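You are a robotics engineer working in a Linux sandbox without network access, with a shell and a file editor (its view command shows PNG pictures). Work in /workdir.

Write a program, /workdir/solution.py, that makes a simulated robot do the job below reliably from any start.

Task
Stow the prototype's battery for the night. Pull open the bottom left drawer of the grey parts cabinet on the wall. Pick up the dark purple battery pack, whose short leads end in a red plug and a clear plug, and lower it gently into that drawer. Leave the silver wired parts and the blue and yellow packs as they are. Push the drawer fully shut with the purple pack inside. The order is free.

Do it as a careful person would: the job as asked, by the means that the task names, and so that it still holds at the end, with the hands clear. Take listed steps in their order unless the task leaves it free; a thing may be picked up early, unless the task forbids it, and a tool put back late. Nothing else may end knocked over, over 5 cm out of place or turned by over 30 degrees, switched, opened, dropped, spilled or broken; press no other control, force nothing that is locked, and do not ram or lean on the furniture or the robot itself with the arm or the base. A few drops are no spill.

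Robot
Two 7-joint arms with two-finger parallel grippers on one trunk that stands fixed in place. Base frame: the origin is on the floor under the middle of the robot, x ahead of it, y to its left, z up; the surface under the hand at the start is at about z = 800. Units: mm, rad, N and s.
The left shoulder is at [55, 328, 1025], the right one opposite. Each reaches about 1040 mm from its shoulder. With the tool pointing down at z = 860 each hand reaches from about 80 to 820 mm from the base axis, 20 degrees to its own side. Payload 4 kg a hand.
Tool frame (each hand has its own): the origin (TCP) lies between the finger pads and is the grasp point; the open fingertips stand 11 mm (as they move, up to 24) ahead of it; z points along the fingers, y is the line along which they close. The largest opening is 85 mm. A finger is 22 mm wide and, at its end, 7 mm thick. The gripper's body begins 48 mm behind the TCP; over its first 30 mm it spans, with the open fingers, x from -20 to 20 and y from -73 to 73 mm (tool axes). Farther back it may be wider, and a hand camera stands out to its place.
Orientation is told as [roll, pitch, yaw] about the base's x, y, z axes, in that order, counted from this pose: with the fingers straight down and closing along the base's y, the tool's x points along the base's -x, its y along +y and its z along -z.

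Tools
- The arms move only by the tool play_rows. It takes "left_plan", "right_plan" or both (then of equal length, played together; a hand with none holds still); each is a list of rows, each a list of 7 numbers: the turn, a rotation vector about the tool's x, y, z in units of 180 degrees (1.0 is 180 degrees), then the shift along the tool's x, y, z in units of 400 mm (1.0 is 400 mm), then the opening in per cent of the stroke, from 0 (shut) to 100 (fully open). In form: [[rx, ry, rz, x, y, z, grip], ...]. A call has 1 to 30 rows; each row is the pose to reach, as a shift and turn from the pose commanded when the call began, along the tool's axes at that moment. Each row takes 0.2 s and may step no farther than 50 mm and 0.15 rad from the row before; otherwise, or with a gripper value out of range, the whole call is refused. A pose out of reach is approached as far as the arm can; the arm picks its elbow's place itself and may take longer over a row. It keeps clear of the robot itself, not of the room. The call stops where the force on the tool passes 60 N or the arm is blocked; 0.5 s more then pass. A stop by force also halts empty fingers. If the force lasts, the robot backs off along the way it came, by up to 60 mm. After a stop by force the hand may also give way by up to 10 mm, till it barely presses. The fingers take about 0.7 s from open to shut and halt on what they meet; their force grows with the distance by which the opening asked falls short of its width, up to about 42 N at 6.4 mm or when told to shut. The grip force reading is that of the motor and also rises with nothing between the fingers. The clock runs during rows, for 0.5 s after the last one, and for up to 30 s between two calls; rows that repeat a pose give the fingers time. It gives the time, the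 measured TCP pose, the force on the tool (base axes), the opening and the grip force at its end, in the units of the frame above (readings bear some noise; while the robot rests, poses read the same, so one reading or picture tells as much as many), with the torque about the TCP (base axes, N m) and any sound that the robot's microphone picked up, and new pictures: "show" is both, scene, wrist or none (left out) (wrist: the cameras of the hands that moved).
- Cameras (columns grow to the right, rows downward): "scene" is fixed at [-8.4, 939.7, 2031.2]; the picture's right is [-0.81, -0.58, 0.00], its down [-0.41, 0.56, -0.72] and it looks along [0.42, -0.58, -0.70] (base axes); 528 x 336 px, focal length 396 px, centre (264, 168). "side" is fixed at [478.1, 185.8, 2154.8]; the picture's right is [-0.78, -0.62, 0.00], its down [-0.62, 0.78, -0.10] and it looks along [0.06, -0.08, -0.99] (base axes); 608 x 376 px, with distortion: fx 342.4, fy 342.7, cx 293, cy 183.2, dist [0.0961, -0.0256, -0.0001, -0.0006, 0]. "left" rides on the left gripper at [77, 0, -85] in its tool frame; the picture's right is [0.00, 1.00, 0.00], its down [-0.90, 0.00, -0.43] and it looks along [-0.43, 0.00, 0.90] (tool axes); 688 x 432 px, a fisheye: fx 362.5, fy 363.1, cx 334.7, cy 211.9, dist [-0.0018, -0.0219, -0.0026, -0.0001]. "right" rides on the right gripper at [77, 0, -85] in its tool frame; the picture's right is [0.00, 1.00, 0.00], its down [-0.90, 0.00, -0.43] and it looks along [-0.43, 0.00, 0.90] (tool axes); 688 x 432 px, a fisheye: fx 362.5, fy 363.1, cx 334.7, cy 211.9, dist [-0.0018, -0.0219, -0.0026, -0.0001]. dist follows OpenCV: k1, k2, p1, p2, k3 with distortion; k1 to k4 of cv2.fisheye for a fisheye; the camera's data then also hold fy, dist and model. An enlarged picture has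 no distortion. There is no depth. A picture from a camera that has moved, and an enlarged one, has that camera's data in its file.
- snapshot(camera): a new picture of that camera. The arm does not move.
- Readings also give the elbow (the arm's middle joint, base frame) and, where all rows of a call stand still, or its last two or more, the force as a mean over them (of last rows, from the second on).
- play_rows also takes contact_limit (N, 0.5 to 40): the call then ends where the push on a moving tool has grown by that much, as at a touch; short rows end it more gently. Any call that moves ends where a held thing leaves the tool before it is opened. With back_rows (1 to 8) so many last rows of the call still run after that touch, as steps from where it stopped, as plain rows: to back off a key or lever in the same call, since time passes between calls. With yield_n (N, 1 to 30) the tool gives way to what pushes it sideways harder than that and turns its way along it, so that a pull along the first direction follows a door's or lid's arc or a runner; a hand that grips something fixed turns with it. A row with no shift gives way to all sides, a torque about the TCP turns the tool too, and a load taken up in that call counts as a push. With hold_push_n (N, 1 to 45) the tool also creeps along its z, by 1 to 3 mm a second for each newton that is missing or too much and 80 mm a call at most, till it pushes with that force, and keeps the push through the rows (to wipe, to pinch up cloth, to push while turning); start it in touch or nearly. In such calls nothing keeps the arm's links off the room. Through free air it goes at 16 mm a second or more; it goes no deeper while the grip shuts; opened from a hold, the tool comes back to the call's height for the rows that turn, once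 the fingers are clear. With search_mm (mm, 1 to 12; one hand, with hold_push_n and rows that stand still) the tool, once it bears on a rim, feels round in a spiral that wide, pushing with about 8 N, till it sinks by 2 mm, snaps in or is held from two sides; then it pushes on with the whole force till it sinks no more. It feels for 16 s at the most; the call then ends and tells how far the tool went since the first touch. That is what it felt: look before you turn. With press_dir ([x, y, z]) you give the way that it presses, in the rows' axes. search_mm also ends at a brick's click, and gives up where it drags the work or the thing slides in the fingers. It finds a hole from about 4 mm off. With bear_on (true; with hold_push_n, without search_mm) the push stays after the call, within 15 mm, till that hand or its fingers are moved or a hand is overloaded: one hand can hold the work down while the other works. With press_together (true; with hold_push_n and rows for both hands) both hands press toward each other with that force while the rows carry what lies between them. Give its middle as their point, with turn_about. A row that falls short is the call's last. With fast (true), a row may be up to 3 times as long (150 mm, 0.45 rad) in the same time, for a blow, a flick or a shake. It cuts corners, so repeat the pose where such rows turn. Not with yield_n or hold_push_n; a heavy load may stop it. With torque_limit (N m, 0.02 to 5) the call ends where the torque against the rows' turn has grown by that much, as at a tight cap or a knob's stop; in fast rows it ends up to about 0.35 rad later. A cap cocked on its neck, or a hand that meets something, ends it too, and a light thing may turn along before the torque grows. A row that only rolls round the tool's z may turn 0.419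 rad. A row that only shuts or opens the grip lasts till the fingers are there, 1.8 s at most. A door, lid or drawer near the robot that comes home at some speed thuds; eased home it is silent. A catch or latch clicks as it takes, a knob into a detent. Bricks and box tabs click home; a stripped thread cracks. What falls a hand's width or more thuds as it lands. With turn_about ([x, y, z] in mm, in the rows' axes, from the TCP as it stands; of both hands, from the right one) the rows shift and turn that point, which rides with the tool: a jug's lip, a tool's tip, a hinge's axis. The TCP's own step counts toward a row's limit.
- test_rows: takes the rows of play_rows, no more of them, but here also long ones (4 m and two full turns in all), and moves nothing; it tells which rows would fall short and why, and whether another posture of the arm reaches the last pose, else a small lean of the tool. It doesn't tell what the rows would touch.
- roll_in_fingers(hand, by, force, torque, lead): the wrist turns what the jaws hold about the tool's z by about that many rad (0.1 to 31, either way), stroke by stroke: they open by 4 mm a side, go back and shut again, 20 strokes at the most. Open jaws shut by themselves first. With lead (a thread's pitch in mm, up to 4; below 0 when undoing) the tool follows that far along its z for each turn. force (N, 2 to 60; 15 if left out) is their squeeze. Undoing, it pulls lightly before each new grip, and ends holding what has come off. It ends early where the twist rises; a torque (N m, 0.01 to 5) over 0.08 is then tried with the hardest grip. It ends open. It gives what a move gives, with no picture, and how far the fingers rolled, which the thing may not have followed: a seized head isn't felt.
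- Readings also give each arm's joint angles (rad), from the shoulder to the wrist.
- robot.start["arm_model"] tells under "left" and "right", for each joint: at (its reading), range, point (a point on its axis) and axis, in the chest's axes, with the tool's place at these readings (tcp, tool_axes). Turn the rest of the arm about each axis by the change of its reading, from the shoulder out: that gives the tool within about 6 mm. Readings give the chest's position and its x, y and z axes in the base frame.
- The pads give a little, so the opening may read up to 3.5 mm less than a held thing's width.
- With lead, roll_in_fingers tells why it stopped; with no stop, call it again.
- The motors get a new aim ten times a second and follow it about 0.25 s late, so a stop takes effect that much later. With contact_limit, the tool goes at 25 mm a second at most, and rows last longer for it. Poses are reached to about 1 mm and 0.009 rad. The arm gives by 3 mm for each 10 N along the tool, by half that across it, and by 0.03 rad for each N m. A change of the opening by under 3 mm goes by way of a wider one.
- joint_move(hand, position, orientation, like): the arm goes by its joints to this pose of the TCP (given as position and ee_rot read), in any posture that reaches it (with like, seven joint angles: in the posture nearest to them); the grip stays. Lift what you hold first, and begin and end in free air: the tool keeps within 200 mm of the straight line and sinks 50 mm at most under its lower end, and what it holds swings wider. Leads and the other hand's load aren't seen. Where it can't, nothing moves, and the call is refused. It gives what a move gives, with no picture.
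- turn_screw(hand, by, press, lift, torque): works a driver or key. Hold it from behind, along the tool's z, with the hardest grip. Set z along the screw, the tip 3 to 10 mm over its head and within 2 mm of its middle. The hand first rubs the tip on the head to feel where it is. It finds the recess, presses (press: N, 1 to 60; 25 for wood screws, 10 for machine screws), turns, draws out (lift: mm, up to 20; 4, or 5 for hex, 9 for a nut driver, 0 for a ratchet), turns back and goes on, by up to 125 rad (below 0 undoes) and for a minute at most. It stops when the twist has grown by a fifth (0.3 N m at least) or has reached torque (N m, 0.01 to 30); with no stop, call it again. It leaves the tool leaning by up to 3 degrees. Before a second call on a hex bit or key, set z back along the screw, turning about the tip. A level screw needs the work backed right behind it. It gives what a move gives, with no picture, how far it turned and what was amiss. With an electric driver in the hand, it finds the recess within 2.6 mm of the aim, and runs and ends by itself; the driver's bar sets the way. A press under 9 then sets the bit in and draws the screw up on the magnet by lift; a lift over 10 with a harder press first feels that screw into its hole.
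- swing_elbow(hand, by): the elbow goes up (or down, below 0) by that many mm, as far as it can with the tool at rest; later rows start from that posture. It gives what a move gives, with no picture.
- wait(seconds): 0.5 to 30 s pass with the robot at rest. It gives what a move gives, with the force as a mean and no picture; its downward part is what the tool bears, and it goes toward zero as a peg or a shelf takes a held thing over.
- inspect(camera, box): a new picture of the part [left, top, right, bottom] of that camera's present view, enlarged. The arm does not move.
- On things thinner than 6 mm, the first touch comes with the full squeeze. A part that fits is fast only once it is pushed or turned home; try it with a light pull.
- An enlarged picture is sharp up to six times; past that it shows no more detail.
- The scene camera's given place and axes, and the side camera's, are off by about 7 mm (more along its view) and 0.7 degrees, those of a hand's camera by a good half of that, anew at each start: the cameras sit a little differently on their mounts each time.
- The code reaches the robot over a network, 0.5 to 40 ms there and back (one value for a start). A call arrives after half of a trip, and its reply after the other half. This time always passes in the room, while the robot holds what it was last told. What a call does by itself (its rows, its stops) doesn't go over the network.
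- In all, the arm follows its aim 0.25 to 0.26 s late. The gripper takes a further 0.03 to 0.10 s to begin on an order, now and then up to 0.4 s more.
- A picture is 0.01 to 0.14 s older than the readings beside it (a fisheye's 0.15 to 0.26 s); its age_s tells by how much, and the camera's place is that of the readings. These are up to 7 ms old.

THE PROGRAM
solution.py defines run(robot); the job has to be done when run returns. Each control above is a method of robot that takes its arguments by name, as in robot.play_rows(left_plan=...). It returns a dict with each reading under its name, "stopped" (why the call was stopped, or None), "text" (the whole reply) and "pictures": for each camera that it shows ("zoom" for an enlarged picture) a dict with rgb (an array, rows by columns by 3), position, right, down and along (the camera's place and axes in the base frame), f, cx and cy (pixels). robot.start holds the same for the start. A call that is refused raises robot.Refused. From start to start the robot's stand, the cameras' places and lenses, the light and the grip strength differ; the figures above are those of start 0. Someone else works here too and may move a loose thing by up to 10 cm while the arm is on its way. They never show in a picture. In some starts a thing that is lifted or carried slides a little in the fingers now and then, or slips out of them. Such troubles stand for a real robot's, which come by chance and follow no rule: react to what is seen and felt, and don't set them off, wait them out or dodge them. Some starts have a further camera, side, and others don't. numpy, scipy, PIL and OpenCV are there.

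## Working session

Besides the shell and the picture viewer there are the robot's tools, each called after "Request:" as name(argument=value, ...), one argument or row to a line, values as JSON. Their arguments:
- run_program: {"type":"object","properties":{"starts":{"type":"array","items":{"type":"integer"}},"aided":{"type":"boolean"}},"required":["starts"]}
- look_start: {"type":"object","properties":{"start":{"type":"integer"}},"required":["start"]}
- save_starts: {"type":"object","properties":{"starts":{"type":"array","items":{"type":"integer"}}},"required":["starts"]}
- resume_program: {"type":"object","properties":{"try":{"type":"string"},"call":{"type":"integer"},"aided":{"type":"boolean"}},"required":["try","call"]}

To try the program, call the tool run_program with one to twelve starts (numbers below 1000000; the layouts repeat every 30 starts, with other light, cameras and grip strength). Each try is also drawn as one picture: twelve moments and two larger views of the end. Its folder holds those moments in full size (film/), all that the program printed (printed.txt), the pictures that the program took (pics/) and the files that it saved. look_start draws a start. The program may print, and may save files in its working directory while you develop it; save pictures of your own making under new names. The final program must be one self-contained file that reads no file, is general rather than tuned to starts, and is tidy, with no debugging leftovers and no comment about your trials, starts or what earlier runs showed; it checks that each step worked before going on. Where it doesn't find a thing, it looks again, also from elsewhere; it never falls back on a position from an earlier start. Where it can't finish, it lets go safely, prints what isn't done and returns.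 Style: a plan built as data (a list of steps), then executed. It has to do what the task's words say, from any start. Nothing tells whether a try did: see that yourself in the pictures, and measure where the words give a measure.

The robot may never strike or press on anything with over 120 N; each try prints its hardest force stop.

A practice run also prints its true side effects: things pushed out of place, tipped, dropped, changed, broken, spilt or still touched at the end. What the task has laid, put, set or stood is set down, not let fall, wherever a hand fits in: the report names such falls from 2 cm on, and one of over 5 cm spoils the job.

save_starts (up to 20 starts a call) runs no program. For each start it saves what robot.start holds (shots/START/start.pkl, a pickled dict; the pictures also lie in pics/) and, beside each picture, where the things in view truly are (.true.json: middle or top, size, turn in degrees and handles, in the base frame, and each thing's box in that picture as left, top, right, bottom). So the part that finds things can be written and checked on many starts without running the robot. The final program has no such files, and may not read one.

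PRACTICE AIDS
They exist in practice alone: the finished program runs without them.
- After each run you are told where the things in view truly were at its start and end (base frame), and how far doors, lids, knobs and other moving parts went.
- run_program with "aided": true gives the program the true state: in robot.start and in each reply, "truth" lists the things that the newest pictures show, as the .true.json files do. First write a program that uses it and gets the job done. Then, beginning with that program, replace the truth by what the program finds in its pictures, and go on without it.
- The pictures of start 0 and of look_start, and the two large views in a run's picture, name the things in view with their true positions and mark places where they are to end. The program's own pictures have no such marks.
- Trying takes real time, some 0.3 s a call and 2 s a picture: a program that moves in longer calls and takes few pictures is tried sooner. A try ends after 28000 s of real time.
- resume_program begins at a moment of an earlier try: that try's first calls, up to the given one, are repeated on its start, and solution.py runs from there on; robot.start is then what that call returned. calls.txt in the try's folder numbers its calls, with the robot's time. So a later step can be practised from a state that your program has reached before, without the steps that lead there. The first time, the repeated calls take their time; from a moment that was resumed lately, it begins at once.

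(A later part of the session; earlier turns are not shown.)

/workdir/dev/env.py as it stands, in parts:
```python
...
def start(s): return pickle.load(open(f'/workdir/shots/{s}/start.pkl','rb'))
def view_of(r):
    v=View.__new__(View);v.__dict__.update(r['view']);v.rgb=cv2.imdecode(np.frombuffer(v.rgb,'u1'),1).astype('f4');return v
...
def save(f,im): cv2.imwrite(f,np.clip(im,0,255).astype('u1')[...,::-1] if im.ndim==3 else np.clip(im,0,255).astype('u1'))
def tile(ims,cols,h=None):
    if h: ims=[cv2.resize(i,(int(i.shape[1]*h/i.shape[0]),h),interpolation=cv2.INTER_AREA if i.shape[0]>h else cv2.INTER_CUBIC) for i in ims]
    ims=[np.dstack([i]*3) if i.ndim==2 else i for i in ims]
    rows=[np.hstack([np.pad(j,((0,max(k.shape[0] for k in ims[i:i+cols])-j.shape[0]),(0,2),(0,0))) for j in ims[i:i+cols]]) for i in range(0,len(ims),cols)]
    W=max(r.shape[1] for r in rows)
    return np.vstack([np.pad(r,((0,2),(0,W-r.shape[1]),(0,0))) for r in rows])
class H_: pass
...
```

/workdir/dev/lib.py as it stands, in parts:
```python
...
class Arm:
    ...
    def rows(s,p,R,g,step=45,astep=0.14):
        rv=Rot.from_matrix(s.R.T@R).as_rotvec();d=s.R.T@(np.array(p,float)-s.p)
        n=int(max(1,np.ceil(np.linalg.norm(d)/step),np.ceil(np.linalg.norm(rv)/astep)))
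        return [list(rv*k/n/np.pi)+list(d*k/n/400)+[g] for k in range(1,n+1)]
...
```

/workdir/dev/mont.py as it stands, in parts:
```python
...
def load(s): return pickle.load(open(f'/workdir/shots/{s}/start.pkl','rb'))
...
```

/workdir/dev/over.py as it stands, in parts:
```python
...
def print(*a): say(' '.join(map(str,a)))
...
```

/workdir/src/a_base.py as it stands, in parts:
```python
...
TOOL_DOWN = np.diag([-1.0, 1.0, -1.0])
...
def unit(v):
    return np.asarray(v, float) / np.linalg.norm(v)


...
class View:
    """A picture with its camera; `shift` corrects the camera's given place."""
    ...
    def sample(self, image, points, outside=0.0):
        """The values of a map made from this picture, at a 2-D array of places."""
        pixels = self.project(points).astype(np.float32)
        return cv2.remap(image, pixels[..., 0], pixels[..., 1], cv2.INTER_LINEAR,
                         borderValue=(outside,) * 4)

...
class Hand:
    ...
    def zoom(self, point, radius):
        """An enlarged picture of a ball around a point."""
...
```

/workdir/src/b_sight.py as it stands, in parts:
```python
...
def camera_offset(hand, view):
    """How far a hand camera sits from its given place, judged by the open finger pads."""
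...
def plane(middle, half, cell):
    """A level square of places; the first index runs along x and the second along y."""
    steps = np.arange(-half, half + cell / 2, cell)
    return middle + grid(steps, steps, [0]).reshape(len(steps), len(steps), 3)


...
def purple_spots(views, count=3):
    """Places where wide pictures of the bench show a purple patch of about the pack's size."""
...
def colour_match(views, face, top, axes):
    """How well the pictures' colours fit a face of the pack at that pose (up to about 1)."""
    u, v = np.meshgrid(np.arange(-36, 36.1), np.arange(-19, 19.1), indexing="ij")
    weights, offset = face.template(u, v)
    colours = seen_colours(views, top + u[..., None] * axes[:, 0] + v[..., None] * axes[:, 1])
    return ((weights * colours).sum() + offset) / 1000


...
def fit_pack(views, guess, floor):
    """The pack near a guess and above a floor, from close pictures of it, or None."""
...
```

View /workdir/view/a.png

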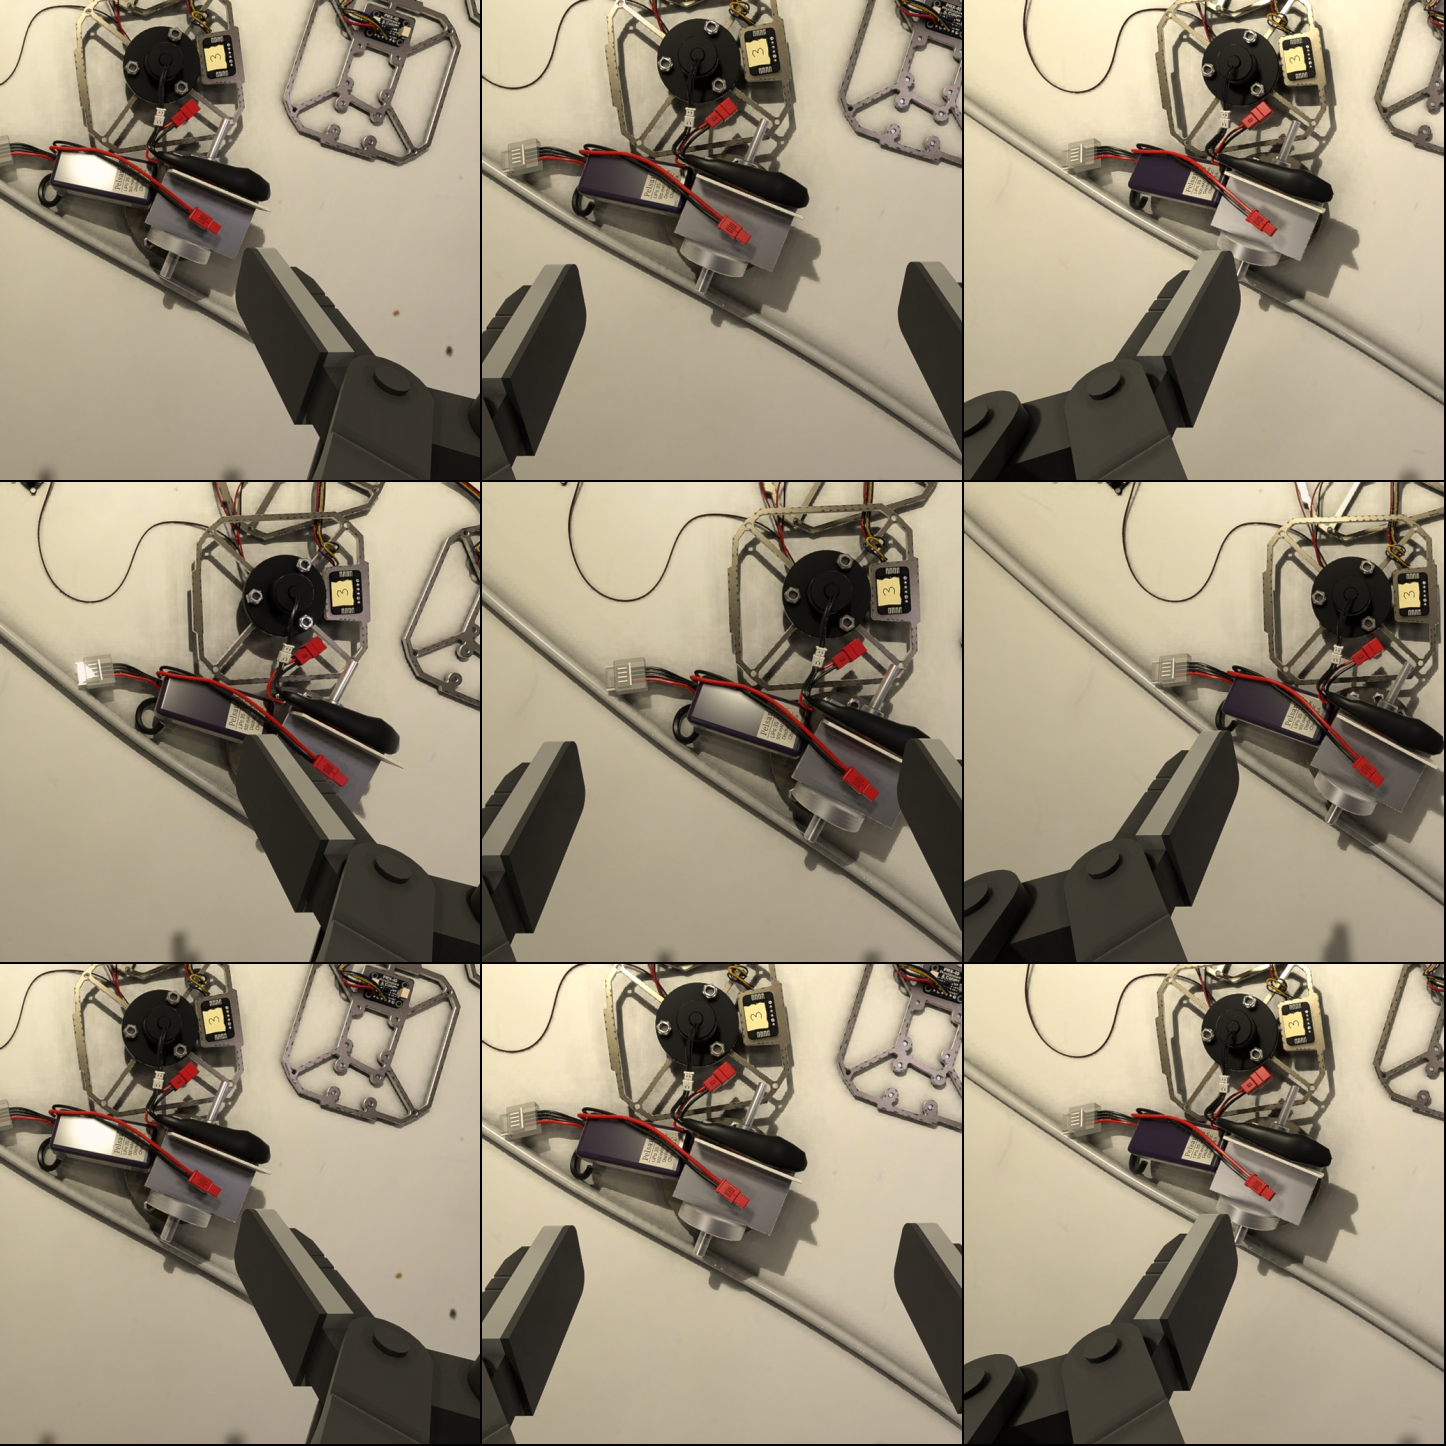

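```bash
cd /workdir; cat > dev/pics.py <<'E'
exec(open('/workdir/dev/env.py').read())
import json
def pic(run,n):
    f=glob.glob(f'/workdir/runs/{run}/pics/{n:03d}_*.png')[0];d=json.load(open(f[:-3]+'json'));d['rgb']=cv2.imread(f)[...,::-1];return d
_s=start(0);_p=_s['pictures']['left'];_r=Rotation.from_euler('xyz',_s['left_ee_rot']).as_matrix()@TOOL_DOWN
CAM_P=_r.T@(np.array(_p['position'])-_s['left_position']);CAM_R=_r.T@np.column_stack([_p[k] for k in('right','down','along')])
def tool_of(d):
    v=View(d,0);rot=v.axes@CAM_R.T;return v.position-rot@CAM_P,rot
def cam_err(run):
    d=pic(run,1);h=H_();h.pos,h.rot=tool_of(d);return camera_offset(h,View(d,0))[0]
def views(run,ns):
    e=cam_err(run);return [View(pic(run,n),tool_of(pic(run,n))[1]@e) for n in ns]
E
python - <<'E'
exec(open('/workdir/dev/pics.py').read())
R='032_start2017';print(cam_err(R),CAM_P)
_rf=refine_face
def refine_face(v,f,t,a,free):
    o=_rf(v,f,t,a,free);print('  ',f.name,t,'->',o[0],'yaw %.0f tilt %.0f'%(np.degrees(np.arctan2(o[1][1,0],o[1][0,0])),np.degrees(np.arccos(o[1][2,2]))),'m %.2f col %.2f'%(o[2],colour_match(v,f,o[0],o[1])),[round(colour_match([w],f,o[0],o[1]),2) for w in v]);return o
ims=[]
for ns,g in (((70,72,74),[619,605,830]),((94,96,98),[616,665,816]),((116,118,120),[619,605,830])):
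    V=views(R,ns);print(ns,fit_pack(V,np.array(g,float),800))
    ims+=[np.hstack([v.sample(v.rgb,plane(np.array([616,658,825.]),60,0.5)),255*v.sample(v.colours,plane(np.array([616,658,825.]),60,0.5))]) for v in V]
save('/workdir/view/a.png',tile(ims,3))
W=views(R,(79,83,86,90));print(purple_spots(W))
W=views(R,(125,128,132,135));print(purple_spots(W))
W=views(R,(170,174,177,180));print(purple_spots(W))
E
```

```text
[-0.9  -4.7   2.48] [ 75.63   0.6  -84.35]
   front [617.5 659.  832. ] -> [618.03 658.12 830.37] yaw -74 tilt 8 m 0.18 col 0.03 [np.float64(-0.37), np.float64(-0.04), np.float64(0.48)]
   front [617.5 659.  832. ] -> [618.15 658.14 829.65] yaw -74 tilt 19 m 0.22 col 0.04 [np.float64(-0.39), np.float64(-0.04), np.float64(0.54)]
   back [617.5 657.5 832. ] -> [617.34 658.79 829.24] yaw 105 tilt 10 m -0.22 col -0.21 [np.float64(-0.62), np.float64(-0.27), np.float64(0.28)]
   spine [613. 653. 832.] -> [613.72 650.2  832.21] yaw 104 tilt 1 m 0.08 col -0.03 [np.float64(-0.06), np.float64(0.0), np.float64(-0.03)]
   belly [611.5 656.  832. ] -> [610.94 657.07 825.46] yaw 104 tilt 5 m -0.13 col -0.13 [np.float64(-0.33), np.float64(-0.14), np.float64(0.09)]
(70, 72, 74) None
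   front [617.5 659.  828. ] -> [618.25 660.29 828.78] yaw -74 tilt 3 m 0.09 col -0.09 [np.float64(-0.18), np.float64(-0.27), np.float64(0.18)]
   front [617.5 659.  828. ] -> [618.23 660.07 827.82] yaw -74 tilt 14 m 0.10 col -0.09 [np.float64(-0.19), np.float64(-0.27), np.float64(0.19)]
   back [617.5 657.5 828. ] -> [618.63 658.52 831.41] yaw 105 tilt 3 m -0.33 col -0.33 [np.float64(-0.43), np.float64(-0.49), np.float64(-0.07)]
   spine [613.  654.5 828. ] -> [612.91 655.4  829.64] yaw 104 tilt 3 m 0.05 col -0.02 [np.float64(-0.08), np.float64(-0.01), np.float64(0.03)]
   belly [607.  657.5 828. ] -> [604.19 658.96 810.21] yaw 95 tilt 1 m -0.12 col -0.12 [np.float64(-0.14), np.float64(-0.22), np.float64(-0.0)]
(94, 96, 98) None
   front [617.5 659.  830. ] -> [617.71 658.41 828.89] yaw -74 tilt 9 m 0.17 col 0.03 [np.float64(-0.37), np.float64(-0.05), np.float64(0.51)]
   front [617.5 659.  830. ] -> [618.08 658.19 829.24] yaw -74 tilt 17 m 0.20 col 0.03 [np.float64(-0.39), np.float64(-0.05), np.float64(0.53)]
   back [617.5 657.5 830. ] -> [617.5  658.52 829.72] yaw 105 tilt 10 m -0.23 col -0.22 [np.float64(-0.63), np.float64(-0.3), np.float64(0.28)]
   spine [613. 653. 830.] -> [613.77 650.74 833.53] yaw 105 tilt 3 m 0.09 col -0.03 [np.float64(-0.07), np.float64(0.0), np.float64(-0.02)]
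   belly [611.5 656.  830. ] -> [610.06 657.65 822.68] yaw 104 tilt 5 m -0.13 col -0.13 [np.float64(-0.34), np.float64(-0.15), np.float64(0.1)]
(116, 118, 120) None
[array([614., 676., 816.]), array([ 226., -364.,  876.]), array([ 998., -400.,  836.])]
[array([614., 676., 816.]), array([ -82., -228.,  816.]), array([1018., -180.,  816.])]
[array([614., 676., 816.]), array([  22., -360.,  896.]), array([1054., -136.,  816.])]
```

View /workdir/view/a.png

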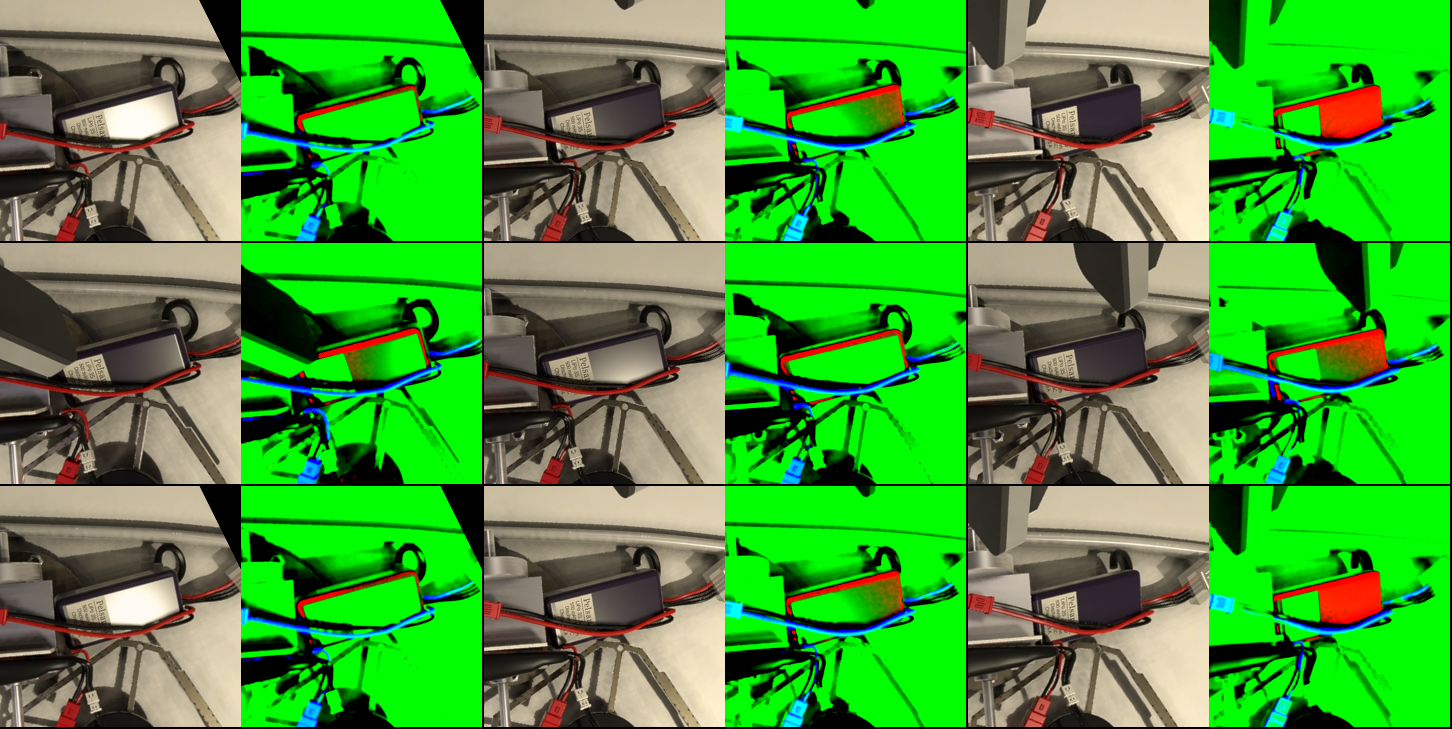

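```bash
cd /workdir; cat dev/t4.py dev/t10.py; ls runs/*/log.pkl | wc -l; nproc; ls runs/*/log.pkl | tr '\n' ' '
```

```text
exec(open('dev/env.py').read())
L=log(sys.argv[1]);ns=[int(a) for a in sys.argv[2:]]
ims=[]
for r in L:
    if r['n'] in ns:
        v=view_of(r);print(r['n'],r['tag'],v.rgb.shape);ims+= [v.rgb,v.colours[...,[2,1,0]]*255]
save('view/a.png',tile(ims,4,380))
exec(open('/workdir/dev/env.py').read())
import os
for d in sorted(glob.glob('/workdir/runs/02[89]*')):
    L=log(os.path.basename(d));out=[]
    for r in L:
        if r['tag']=='lower_pack' and r['args'] and r['args'][1]==45:
            axes=r['rot']@stowing_grip().rot.T
            if '028' in d: axes=r['rot']@leaning(X,57).T
            p=Pack(r['args'][0]-14*axes[:,2],axes,SPINE);t=time.time()
            s,c=slide_in_hand(view_of(r),p);k=r['truth']['purple battery pack']
            pitch=np.degrees(np.arcsin((k['foot_top_z'][1]-k['foot_top_z'][0])/68.9))-24
            out.append(f"{(s@axes)[[0,2]].round(0)} c{c:.2f} true{((np.array(k['centre'])-p.middle)@axes)[[0,2]].round(0)} p{pitch:.0f}")
    print(d[-11:],'; '.join(out),round(time.time()-t,2))
48
2
runs/009_start2/log.pkl runs/010_start2/log.pkl runs/011_start2/log.pkl runs/012_start1/log.pkl runs/012_start3/log.pkl runs/012_start4/log.pkl runs/012_start5/log.pkl runs/013_start5/log.pkl runs/014_start5/log.pkl runs/016_start10/log.pkl runs/016_start11/log.pkl runs/016_start6/log.pkl runs/016_start7/log.pkl runs/016_start8/log.pkl runs/016_start9/log.pkl runs/017_start12/log.pkl runs/018_start12/log.pkl runs/019_start13/log.pkl runs/019_start14/log.pkl runs/019_start15/log.pkl runs/019_start16/log.pkl runs/020_start17/log.pkl runs/020_start18/log.pkl runs/020_start19/log.pkl runs/020_start20/log.pkl runs/021_start19/log.pkl runs/021_start21/log.pkl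 runs/021_start22/log.pkl runs/021_start23/log.pkl runs/022_start24/log.pkl runs/022_start25/log.pkl runs/023_start24/log.pkl runs/023_start25/log.pkl runs/028_start30/log.pkl runs/028_start31/log.pkl runs/029_start27/log.pkl runs/029_start32/log.pkl runs/029_start33/log.pkl runs/029_start34/log.pkl runs/029_start35/log.pkl runs/029_start36/log.pkl runs/029_start37/log.pkl runs/029_start38/log.pkl runs/029_start39/log.pkl runs/029_start40/log.pkl runs/029_start41/log.pkl runs/029_start42/log.pkl runs/030_start41/log.pkl 
```

```bash
cd /workdir; cat > dev/t12.py <<'E'
# every close look of the recent runs: all candidate faces with per-view scores
exec(open('/workdir/dev/pics.py').read())
import os,re
from multiprocessing import Pool
cv2.setNumThreads(1)
def jobs():
    J=[]
    for d in sorted(glob.glob('/workdir/runs/0[23]*')):
        b=os.path.basename(d)
        if os.path.exists(d+'/log.pkl') and b>='019':
            L=log(b);z=[i for i,r in enumerate(L) if r['hand']=='left' and r['args'] and r['args'][1]==115]
            for k in range(0,len(z)-2,3):
                if np.allclose(L[z[k]]['args'][0],L[z[k+2]]['args'][0]): J.append((b,z[k:k+3],True))
        elif b in('032_start2017','031_start108','032_start2018','032_start2015','032_start2023'):
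            ns=[int(os.path.basename(f)[:3]) for f in sorted(glob.glob(d+'/pics/*zoom.png'))];ns=[n for n in ns if json.load(open(f'{d}/pics/{n:03d}_zoom.json'))['along'][2]<-0.9]
            for k in range(len(ns)-2):
                if ns[k+2]-ns[k]<=6: J.append((b,ns[k:k+3],False))
    return J
def load(j):
    b,z,haslog=j
    if haslog:
        L=log(b);V=[view_of(L[i]) for i in z];g=L[z[0]]['args'][0];t=[L[i]['truth'].get('purple battery pack') for i in z];t=next((k for k in t if k),None)
    else:
        V=views(b,z);t=None;A=np.zeros((3,3));B=np.zeros(3)
        for v in V:
            r=unit(v.axes@np.append((344-v.centre)/v.focal,1));M=np.eye(3)-np.outer(r,r);A+=M;B+=M@v.position
        g=np.linalg.solve(A,B)
    return V,g,t,(1072 if g[2]>1000 else 800)
def work(j):
    global refine_face
    V,g,t,fl=load(j);C=[]
    def spy(v,f,tp,a,free):
        o=_rf(v,f,tp,a,free);C.append(dict(face=f.name,top=o[0],axes=o[1],m=o[2],col=[colour_match([w],f,o[0],o[1]) for w in v]));return o
    refine_face=spy;p=fit_pack(V,g,fl)
    return dict(job=j,guess=g,truth=t,C=C,p=p and (p.face.name,p.middle,p.axes))
_rf=refine_face
if __name__=='__main__':
    J=jobs();print(len(J),flush=True)
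    with Pool(2) as P: R=P.map(work,J,1)
    pickle.dump(R,open(sys.argv[1],'wb'))
E
OMP_NUM_THREADS=1 OPENBLAS_NUM_THREADS=1 timeout 570 python dev/t12.py /tmp/fits0.pkl
```

```text
218
```

```bash
cd /workdir; cat > dev/t13.py <<'E'
import pickle,sys,numpy as np
np.set_printoptions(precision=2,suppress=True,linewidth=200)
R=pickle.load(open(sys.argv[1],'rb'));H=dict(front=16,back=16,spine=28,belly=28)
for r in R:
    C=r['C'];b=max(C,key=lambda c:c['m']);b2=max(C,key=lambda c:c['m']+0.5*max(c['col']))
    mid=b['top']-b['axes'][:,2]*H[b['face']]/2;t=r['truth'];e=np.linalg.norm(mid-t['centre']) if t else -1
    if r['p'] is None or b['m']<0.3 or e>6 or b2['face']!=b['face']:
        print(r['job'][0],r['job'][1][0],'None' if r['p'] is None else 'ok  ',b['face'],mid.round(),'m%.2f'%b['m'],np.array(b['col']),'e%.0f'%e,t and (t['centre'],t.get('tilt')),'alt',b2['face'], ' '.join(f"{c['face'][:2]}{c['m']:.2f}/{max(c['col']):.2f}" for c in C))
print(len(R),np.percentile([max(max(r['C'],key=lambda c:c['m'])['col']) for r in R if r['p']],[0,2,5,10,50]))
E
python dev/t13.py /tmp/fits0.pkl
```

```text
Traceback (most recent call last):
  File "/workdir/dev/t13.py", line 3, in <module>
    R=pickle.load(open(sys.argv[1],'rb'));H=dict(front=16,back=16,spine=28,belly=28)
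                  ~~~~^^^^^^^^^^^^^^^^^^
FileNotFoundError: [Errno 2] No such file or directory: '/tmp/fits0.pkl'
```

```bash
cd /workdir; OMP_NUM_THREADS=1 OPENBLAS_NUM_THREADS=1 python dev/t12.py /tmp/fits0.pkl && python dev/t13.py /tmp/fits0.pkl
```

```text
218
020_start19 44 None belly [ 682.  182. 1081.] m-0.20 [-0.2 -0.2 -0.2] e413 ([372.0, 215.0, 810.0], 171) alt belly fr-0.41/-0.30 fr-0.21/-0.24 ba-0.39/-0.39 sp-0.24/-0.24 be-0.20/-0.20
021_start19 21 ok   back [385. 314. 808.] m0.75 [0.51 0.97 0.81] e9 ([393.0, 310.0, 810.0], 171) alt back fr0.40/0.46 fr0.40/0.48 ba0.75/0.97 sp-0.06/0.00 be0.32/0.40
021_start19 24 ok   back [409. 297. 823.] m0.61 [0.24 0.94 0.89] e15 ([409.0, 289.0, 810.0], 171) alt back fr0.45/0.48 fr0.43/0.44 ba0.61/0.94 sp-0.07/-0.02 be0.26/0.38
021_start19 27 ok   back [416. 266. 829.] m0.20 [ 0.26  0.86 -0.28] e25 ([402.0, 258.0, 810.0], 171) alt back fr0.18/0.32 fr0.16/0.34 ba0.20/0.86 sp-0.19/-0.20 be0.08/0.31
021_start19 35 ok   front [331. 245. 812.] m0.28 [ 0.59  0.07 -0.38] e2 ([329.0, 246.0, 812.0], 17) alt front fr0.27/0.59 fr0.28/0.59 ba-0.17/0.27 sp0.04/-0.01 be-0.08/0.11
028_start30 14 ok   back [421. 343. 808.] m0.13 [-0.3  -0.1   0.89] e8 ([423.0, 336.0, 810.0], 171) alt back fr0.11/0.49 fr0.10/0.47 ba0.13/0.89 sp0.06/0.04 be0.11/0.38
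028_start30 29 ok   front [347. 285. 808.] m0.29 [-0.08  0.22  0.47] e8 ([347.0, 285.0, 816.0], 48) alt front fr0.29/0.47 fr0.28/0.47 ba0.01/0.24 sp0.02/0.01 be0.01/0.11
028_start30 32 ok   spine [338. 291. 814.] m0.25 [ 0.24  0.12 -0.07] e11 ([347.0, 285.0, 816.0], 48) alt spine fr0.18/0.36 fr0.19/0.35 ba-0.06/0.12 sp0.25/0.24 be0.03/0.07
028_start30 35 ok   spine [340. 292. 814.] m0.26 [-0.03  0.07  0.25] e10 ([347.0, 285.0, 816.0], 48) alt spine fr0.18/0.37 fr0.20/0.37 ba-0.04/0.11 sp0.26/0.25 be0.04/0.10
028_start30 69 None front [349. 381. 807.] m0.11 [ 0.12 -0.11  0.21] e24 ([330.0, 396.0, 810.0], 171) alt back fr0.07/0.14 fr0.11/0.21 ba0.10/0.62 sp-0.07/-0.04 be0.05/0.40
028_start30 72 None belly [ 682.  -24. 1099.] m-0.20 [-0.2 -0.2 -0.2] e620 ([330.0, 396.0, 810.0], 171) alt belly fr-0.56/-0.56 fr-0.56/-0.56 ba-0.39/-0.39 sp-0.22/-0.21 be-0.20/-0.20
028_start30 87 None belly [ 711.  179. 1124.] m-0.20 [-0.2 -0.2 -0.2] e397 ([473.0, 234.0, 811.0], 15) alt belly fr-0.56/-0.57 fr-0.57/-0.58 ba-0.39/-0.39 sp-0.23/-0.23 be-0.20/-0.20
028_start30 106 ok   spine [347. 288. 816.] m0.28 [-0.13  0.22  0.2 ] e6 ([350.0, 283.0, 816.0], 76) alt spine fr-0.04/-0.04 fr-0.01/-0.04 ba-0.27/-0.12 sp0.28/0.22 be-0.04/0.04
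028_start30 135 ok   front [ 854.   54. 1080.] m0.49 [0.51 0.48 0.49] e21 ([836.0, 65.0, 1082.0], 171) alt back fr0.49/0.50 fr0.49/0.51 ba0.48/0.77 sp0.01/0.01 be0.21/0.31
028_start30 138 ok   front [ 855.   56. 1080.] m0.46 [0.51 0.56 0.29] e22 ([836.0, 65.0, 1082.0], 171) alt front fr0.46/0.56 fr0.45/0.55 ba0.37/0.52 sp-0.00/0.01 be0.17/0.25
028_start31 70 ok   back [397. 278. 809.] m0.48 [0.39 0.69 0.9 ] e14 ([395.0, 292.0, 810.0], 170) alt back fr0.39/0.56 fr0.35/0.52 ba0.48/0.90 sp-0.14/-0.12 be0.14/0.29
028_start31 89 None belly [ 745.  -59. 1141.] m-0.20 [-0.2 -0.2 -0.2] e634 ([472.0, 408.0, 812.0], 16) alt belly fr-0.58/-0.59 fr-0.24/-0.25 ba-0.39/-0.39 sp-0.23/-0.23 be-0.20/-0.20
028_start31 108 ok   front [375. 402. 812.] m0.20 [0.01 0.05 0.44] e28 ([351.0, 416.0, 810.0], 173) alt back fr0.20/0.48 fr0.20/0.44 ba0.18/0.94 sp-0.06/-0.06 be-0.00/0.35
028_start31 137 None belly [ 751.  -67. 1125.] m-0.20 [-0.2 -0.2 -0.2] e583 ([538.0, 378.0, 814.0], 149) alt belly fr-0.58/-0.58 fr-0.58/-0.58 ba-0.39/-0.39 sp-0.21/-0.22 be-0.20/-0.20
029_start32 18 None belly [ 748.  -39. 1134.] m-0.20 [-0.2 -0.2 -0.2] e581 ([475.0, 359.0, 810.0], 3) alt belly fr-0.26/-0.23 fr-0.29/-0.28 ba-0.39/-0.39 sp-0.23/-0.23 be-0.20/-0.20
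031_start108 91 None spine [341. 287. 830.] m0.09 [ 0.19 -0.16 -0.13] e-1 None alt spine fr-0.04/-0.06 fr0.05/-0.02 ba-0.18/-0.15 sp0.09/0.19 be0.02/0.05
031_start108 115 None belly [ 717.  -15. 1136.] m-0.20 [-0.2 -0.2 -0.2] e-1 None alt belly fr-0.22/-0.21 fr-0.22/-0.22 ba-0.39/-0.39 sp-0.22/-0.22 be-0.20/-0.20
031_start108 192 None spine [336. 294. 831.] m0.11 [ 0.19 -0.13 -0.14] e-1 None alt spine fr-0.22/-0.21 fr-0.22/-0.21 ba-0.39/-0.39 sp0.11/0.19 be0.03/0.04
031_start108 210 None spine [343. 296. 849.] m0.06 [-0.15  0.13 -0.15] e-1 None alt spine fr-0.22/-0.21 fr-0.22/-0.21 ba-0.39/-0.39 sp0.06/0.13 be-0.20/-0.20
031_start108 212 None spine [351. 303. 850.] m0.01 [-0.13  0.12 -0.22] e-1 None alt spine fr-0.23/-0.21 fr-0.23/-0.21 ba-0.39/-0.39 sp0.01/0.12 be-0.20/-0.20
031_start108 214 None spine [345. 297. 852.] m0.02 [-0.16 -0.16  0.08] e-1 None alt spine fr-0.22/-0.21 fr-0.22/-0.21 ba-0.39/-0.39 sp0.02/0.08 be-0.20/-0.20
031_start108 217 None spine [341. 295. 831.] m0.11 [ 0.23 -0.15 -0.14] e-1 None alt spine fr-0.09/-0.06 fr-0.14/-0.15 ba-0.18/-0.07 sp0.11/0.23 be0.04/0.05
032_start2015 111 None spine [367. 343. 831.] m0.05 [ 0.14 -0.19 -0.13] e-1 None alt spine fr-0.22/-0.21 fr-0.22/-0.21 ba-0.39/-0.39 sp0.05/0.14 be-0.20/-0.20
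032_start2017 70 None front [617. 657. 854.] m-0.07 [-0.31 -0.37  0.2 ] e-1 None alt front fr-0.07/0.20 fr-0.08/0.20 ba-0.22/0.28 sp-0.15/-0.14 be-0.20/-0.20
032_start2017 94 None front [617. 658. 819.] m0.10 [-0.19 -0.27  0.2 ] e-1 None alt front fr0.09/0.19 fr0.10/0.20 ba-0.34/-0.07 sp-0.04/-0.09 be-0.20/-0.20
032_start2017 116 None front [620. 662. 844.] m-0.10 [-0.33 -0.35  0.3 ] e-1 None alt back fr-0.14/0.29 fr-0.10/0.30 ba-0.21/0.81 sp-0.18/-0.15 be-0.20/-0.20
032_start2017 139 None front [619. 660. 826.] m0.05 [-0.21 -0.25  0.17] e-1 None alt front fr0.05/0.17 fr0.04/0.17 ba-0.36/-0.10 sp-0.05/-0.08 be-0.20/-0.20
032_start2017 161 None front [620. 662. 849.] m-0.12 [-0.34 -0.35  0.25] e-1 None alt front fr-0.12/0.24 fr-0.12/0.25 ba-0.24/0.29 sp-0.16/-0.15 be-0.20/-0.20
032_start2017 184 None front [616. 659. 820.] m0.06 [-0.14 -0.28  0.08] e-1 None alt front fr0.06/0.08 fr0.06/0.08 ba-0.36/-0.19 sp-0.02/-0.08 be-0.20/-0.20
032_start2018 92 None spine [345. 291. 831.] m0.08 [ 0.17 -0.16 -0.14] e-1 None alt spine fr-0.10/-0.08 fr-0.10/-0.08 ba-0.14/-0.11 sp0.08/0.17 be0.01/0.08
032_start2018 112 None belly [338. 397. 788.] m-0.06 [-0.24 -0.14  0.2 ] e-1 None alt back fr-0.11/0.18 fr-0.12/0.16 ba-0.10/0.73 sp-0.11/-0.04 be-0.06/0.20
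032_start2018 123 None front [ 726.   92. 1152.] m-0.19 [-0.21 -0.23 -0.23] e-1 None alt front fr-0.19/-0.21 fr-0.19/-0.21 ba-0.39/-0.39 sp-0.22/-0.24 be-0.20/-0.20
032_start2018 197 None spine [325. 311. 832.] m0.05 [-0.17 -0.28  0.28] e-1 None alt spine fr-0.22/-0.21 fr-0.22/-0.21 ba-0.23/-0.12 sp0.05/0.28 be-0.20/-0.20
032_start2023 48 ok   front [622. 606. 844.] m0.60 [0.53 0.5  0.43] e-1 None alt back fr0.60/0.53 fr0.58/0.53 ba0.50/0.81 sp-0.07/-0.00 be0.22/0.22
032_start2023 111 None spine [346. 285. 830.] m0.08 [ 0.19 -0.18 -0.13] e-1 None alt spine fr-0.14/-0.14 fr0.00/0.01 ba-0.13/-0.12 sp0.08/0.19 be-0.20/-0.20
218 [0.18 0.23 0.24 0.25 0.31]
```

```bash
cd /workdir; python - <<'E'
import pickle,numpy as np
np.set_printoptions(precision=2,suppress=True,linewidth=200)
R=pickle.load(open('/tmp/fits0.pkl','rb'));rows=[]
for r in R:
    if r['p'] and r['truth'] and r['job'][2]:
        b=max(r['C'],key=lambda c:c['m']);e=np.linalg.norm(r['p'][1]-r['truth']['centre'])
        rows.append((min(b['col']),min(b['col'])/max(b['col']),e,b['face'],r['guess'][2]>1000))
rows.sort()
for f in('front','back','spine','belly'):
    print(f,' '.join(f"{a:.2f}/{q:.1f}:{e:.0f}{'D' if d else ''}" for a,q,e,g,d in rows if g==f))
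print(R[0]['truth'])
E
```

```text
front -0.38/-0.6:2 -0.31/-0.5:4 -0.17/-0.3:2 -0.14/-0.2:3 -0.08/-0.2:8 0.01/0.0:28 0.10/0.2:4 0.12/0.4:6D 0.12/0.2:2 0.19/0.3:1 0.22/0.3:3 0.29/0.5:22D 0.30/0.4:3 0.43/0.6:2 0.43/0.6:2 0.45/0.6:2 0.45/0.7:2 0.47/0.6:2 0.47/0.6:2 0.48/0.9:21D 0.50/0.7:2 0.50/0.7:3 0.51/0.7:2 0.51/0.7:3 0.54/0.7:3 0.55/0.7:4 0.55/0.8:3 0.55/0.7:3 0.55/0.8:3 0.57/0.8:3 0.57/0.8:4 0.58/0.7:5 0.59/0.8:5 0.60/0.8:4 0.61/0.8:3 0.61/0.8:2 0.61/0.8:2 0.61/0.8:3 0.61/0.8:4 0.61/0.8:2 0.62/0.8:2 0.62/0.8:3 0.62/0.8:2 0.62/0.8:3 0.63/0.9:3 0.63/0.9:4 0.63/0.9:4 0.63/0.9:1 0.64/0.9:3 0.64/0.9:3 0.65/0.9:2 0.66/0.9:3 0.66/0.9:3 0.66/0.9:6 0.67/0.9:3 0.67/0.9:5
back -0.30/-0.3:8 -0.28/-0.3:25 -0.17/-0.2:4 -0.07/-0.1:4 0.24/0.2:15 0.34/0.3:2 0.34/0.3:2 0.39/0.4:14 0.51/0.5:10 0.54/0.5:3 0.57/0.5:4 0.66/0.6:4 0.68/0.7:3 0.68/0.6:3 0.87/0.8:2 0.91/0.9:4 0.93/0.9:3 0.96/0.9:5 0.97/0.9:2 1.02/1.0:3 1.02/1.0:4 1.02/1.0:3
spine -0.13/-0.6:6 -0.07/-0.3:11 -0.03/-0.1:3 -0.03/-0.1:10 0.11/0.6:4D 0.12/0.4:2 0.13/0.4:3 0.13/0.5:3 0.13/0.5:2 0.14/0.7:3D 0.14/0.5:2 0.15/0.5:2 0.15/0.7:4D 0.16/0.6:6 0.17/0.7:1D 0.17/0.7:3D 0.17/0.7:3D 0.17/0.6:1 0.17/0.7:1 0.17/0.7:5D 0.18/0.8:2D 0.18/0.7:1 0.18/0.6:2 0.18/0.8:3D 0.18/0.6:3 0.19/0.6:0 0.19/0.6:1 0.19/0.7:3D 0.19/0.8:5D 0.19/0.7:3D 0.19/0.7:3D 0.20/0.6:1 0.20/0.8:3D 0.20/0.7:1 0.20/0.7:3D 0.20/0.7:2 0.20/0.6:2 0.20/0.6:1 0.20/0.7:2 0.20/0.7:2 0.20/0.6:2 0.21/0.8:2D 0.21/0.6:3 0.21/0.8:4D 0.22/0.7:2 0.22/0.7:2 0.22/0.7:2D 0.22/0.9:3D 0.22/0.8:3D 0.22/0.9:2 0.22/0.8:3D 0.22/0.7:1 0.22/0.9:3D 0.22/0.9:1 0.23/0.8:2 0.23/0.8:2D 0.23/0.8:2 0.23/0.9:2D 0.23/0.8:2D 0.23/0.8:1 0.23/0.8:1 0.23/0.7:1 0.23/0.9:3D 0.23/0.8:1 0.24/0.9:3D 0.24/0.9:1 0.24/0.9:3D 0.24/0.8:1 0.24/0.8:2 0.24/0.8:4D 0.24/0.9:1 0.24/0.9:1 0.24/0.8:1 0.24/0.8:0 0.24/0.8:1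 0.24/0.9:3D 0.25/1.0:2 0.25/1.0:3D 0.25/0.8:2 0.25/0.8:1 0.25/0.8:1 0.25/0.9:1D 0.25/0.9:2 0.25/0.8:1 0.25/0.7:1 0.25/0.8:1 0.25/0.8:1 0.26/0.9:1 0.26/0.9:3 0.26/0.9:1 0.27/0.9:3 0.27/0.9:2 0.27/0.9:2 0.27/0.9:2 0.27/0.9:2 0.27/0.9:1 0.28/0.8:1 0.28/0.9:3 0.28/0.9:2 0.28/0.9:2 0.29/0.9:1
belly 
{'name': 'purple battery pack', 'centre': [619.0, 605.0, 843.0], 'size': [63.0, 28.0, 16.0], 'yaw': -88.0, 'tilt': 0, 'foot_top_z': [835.0, 851.0]}
```

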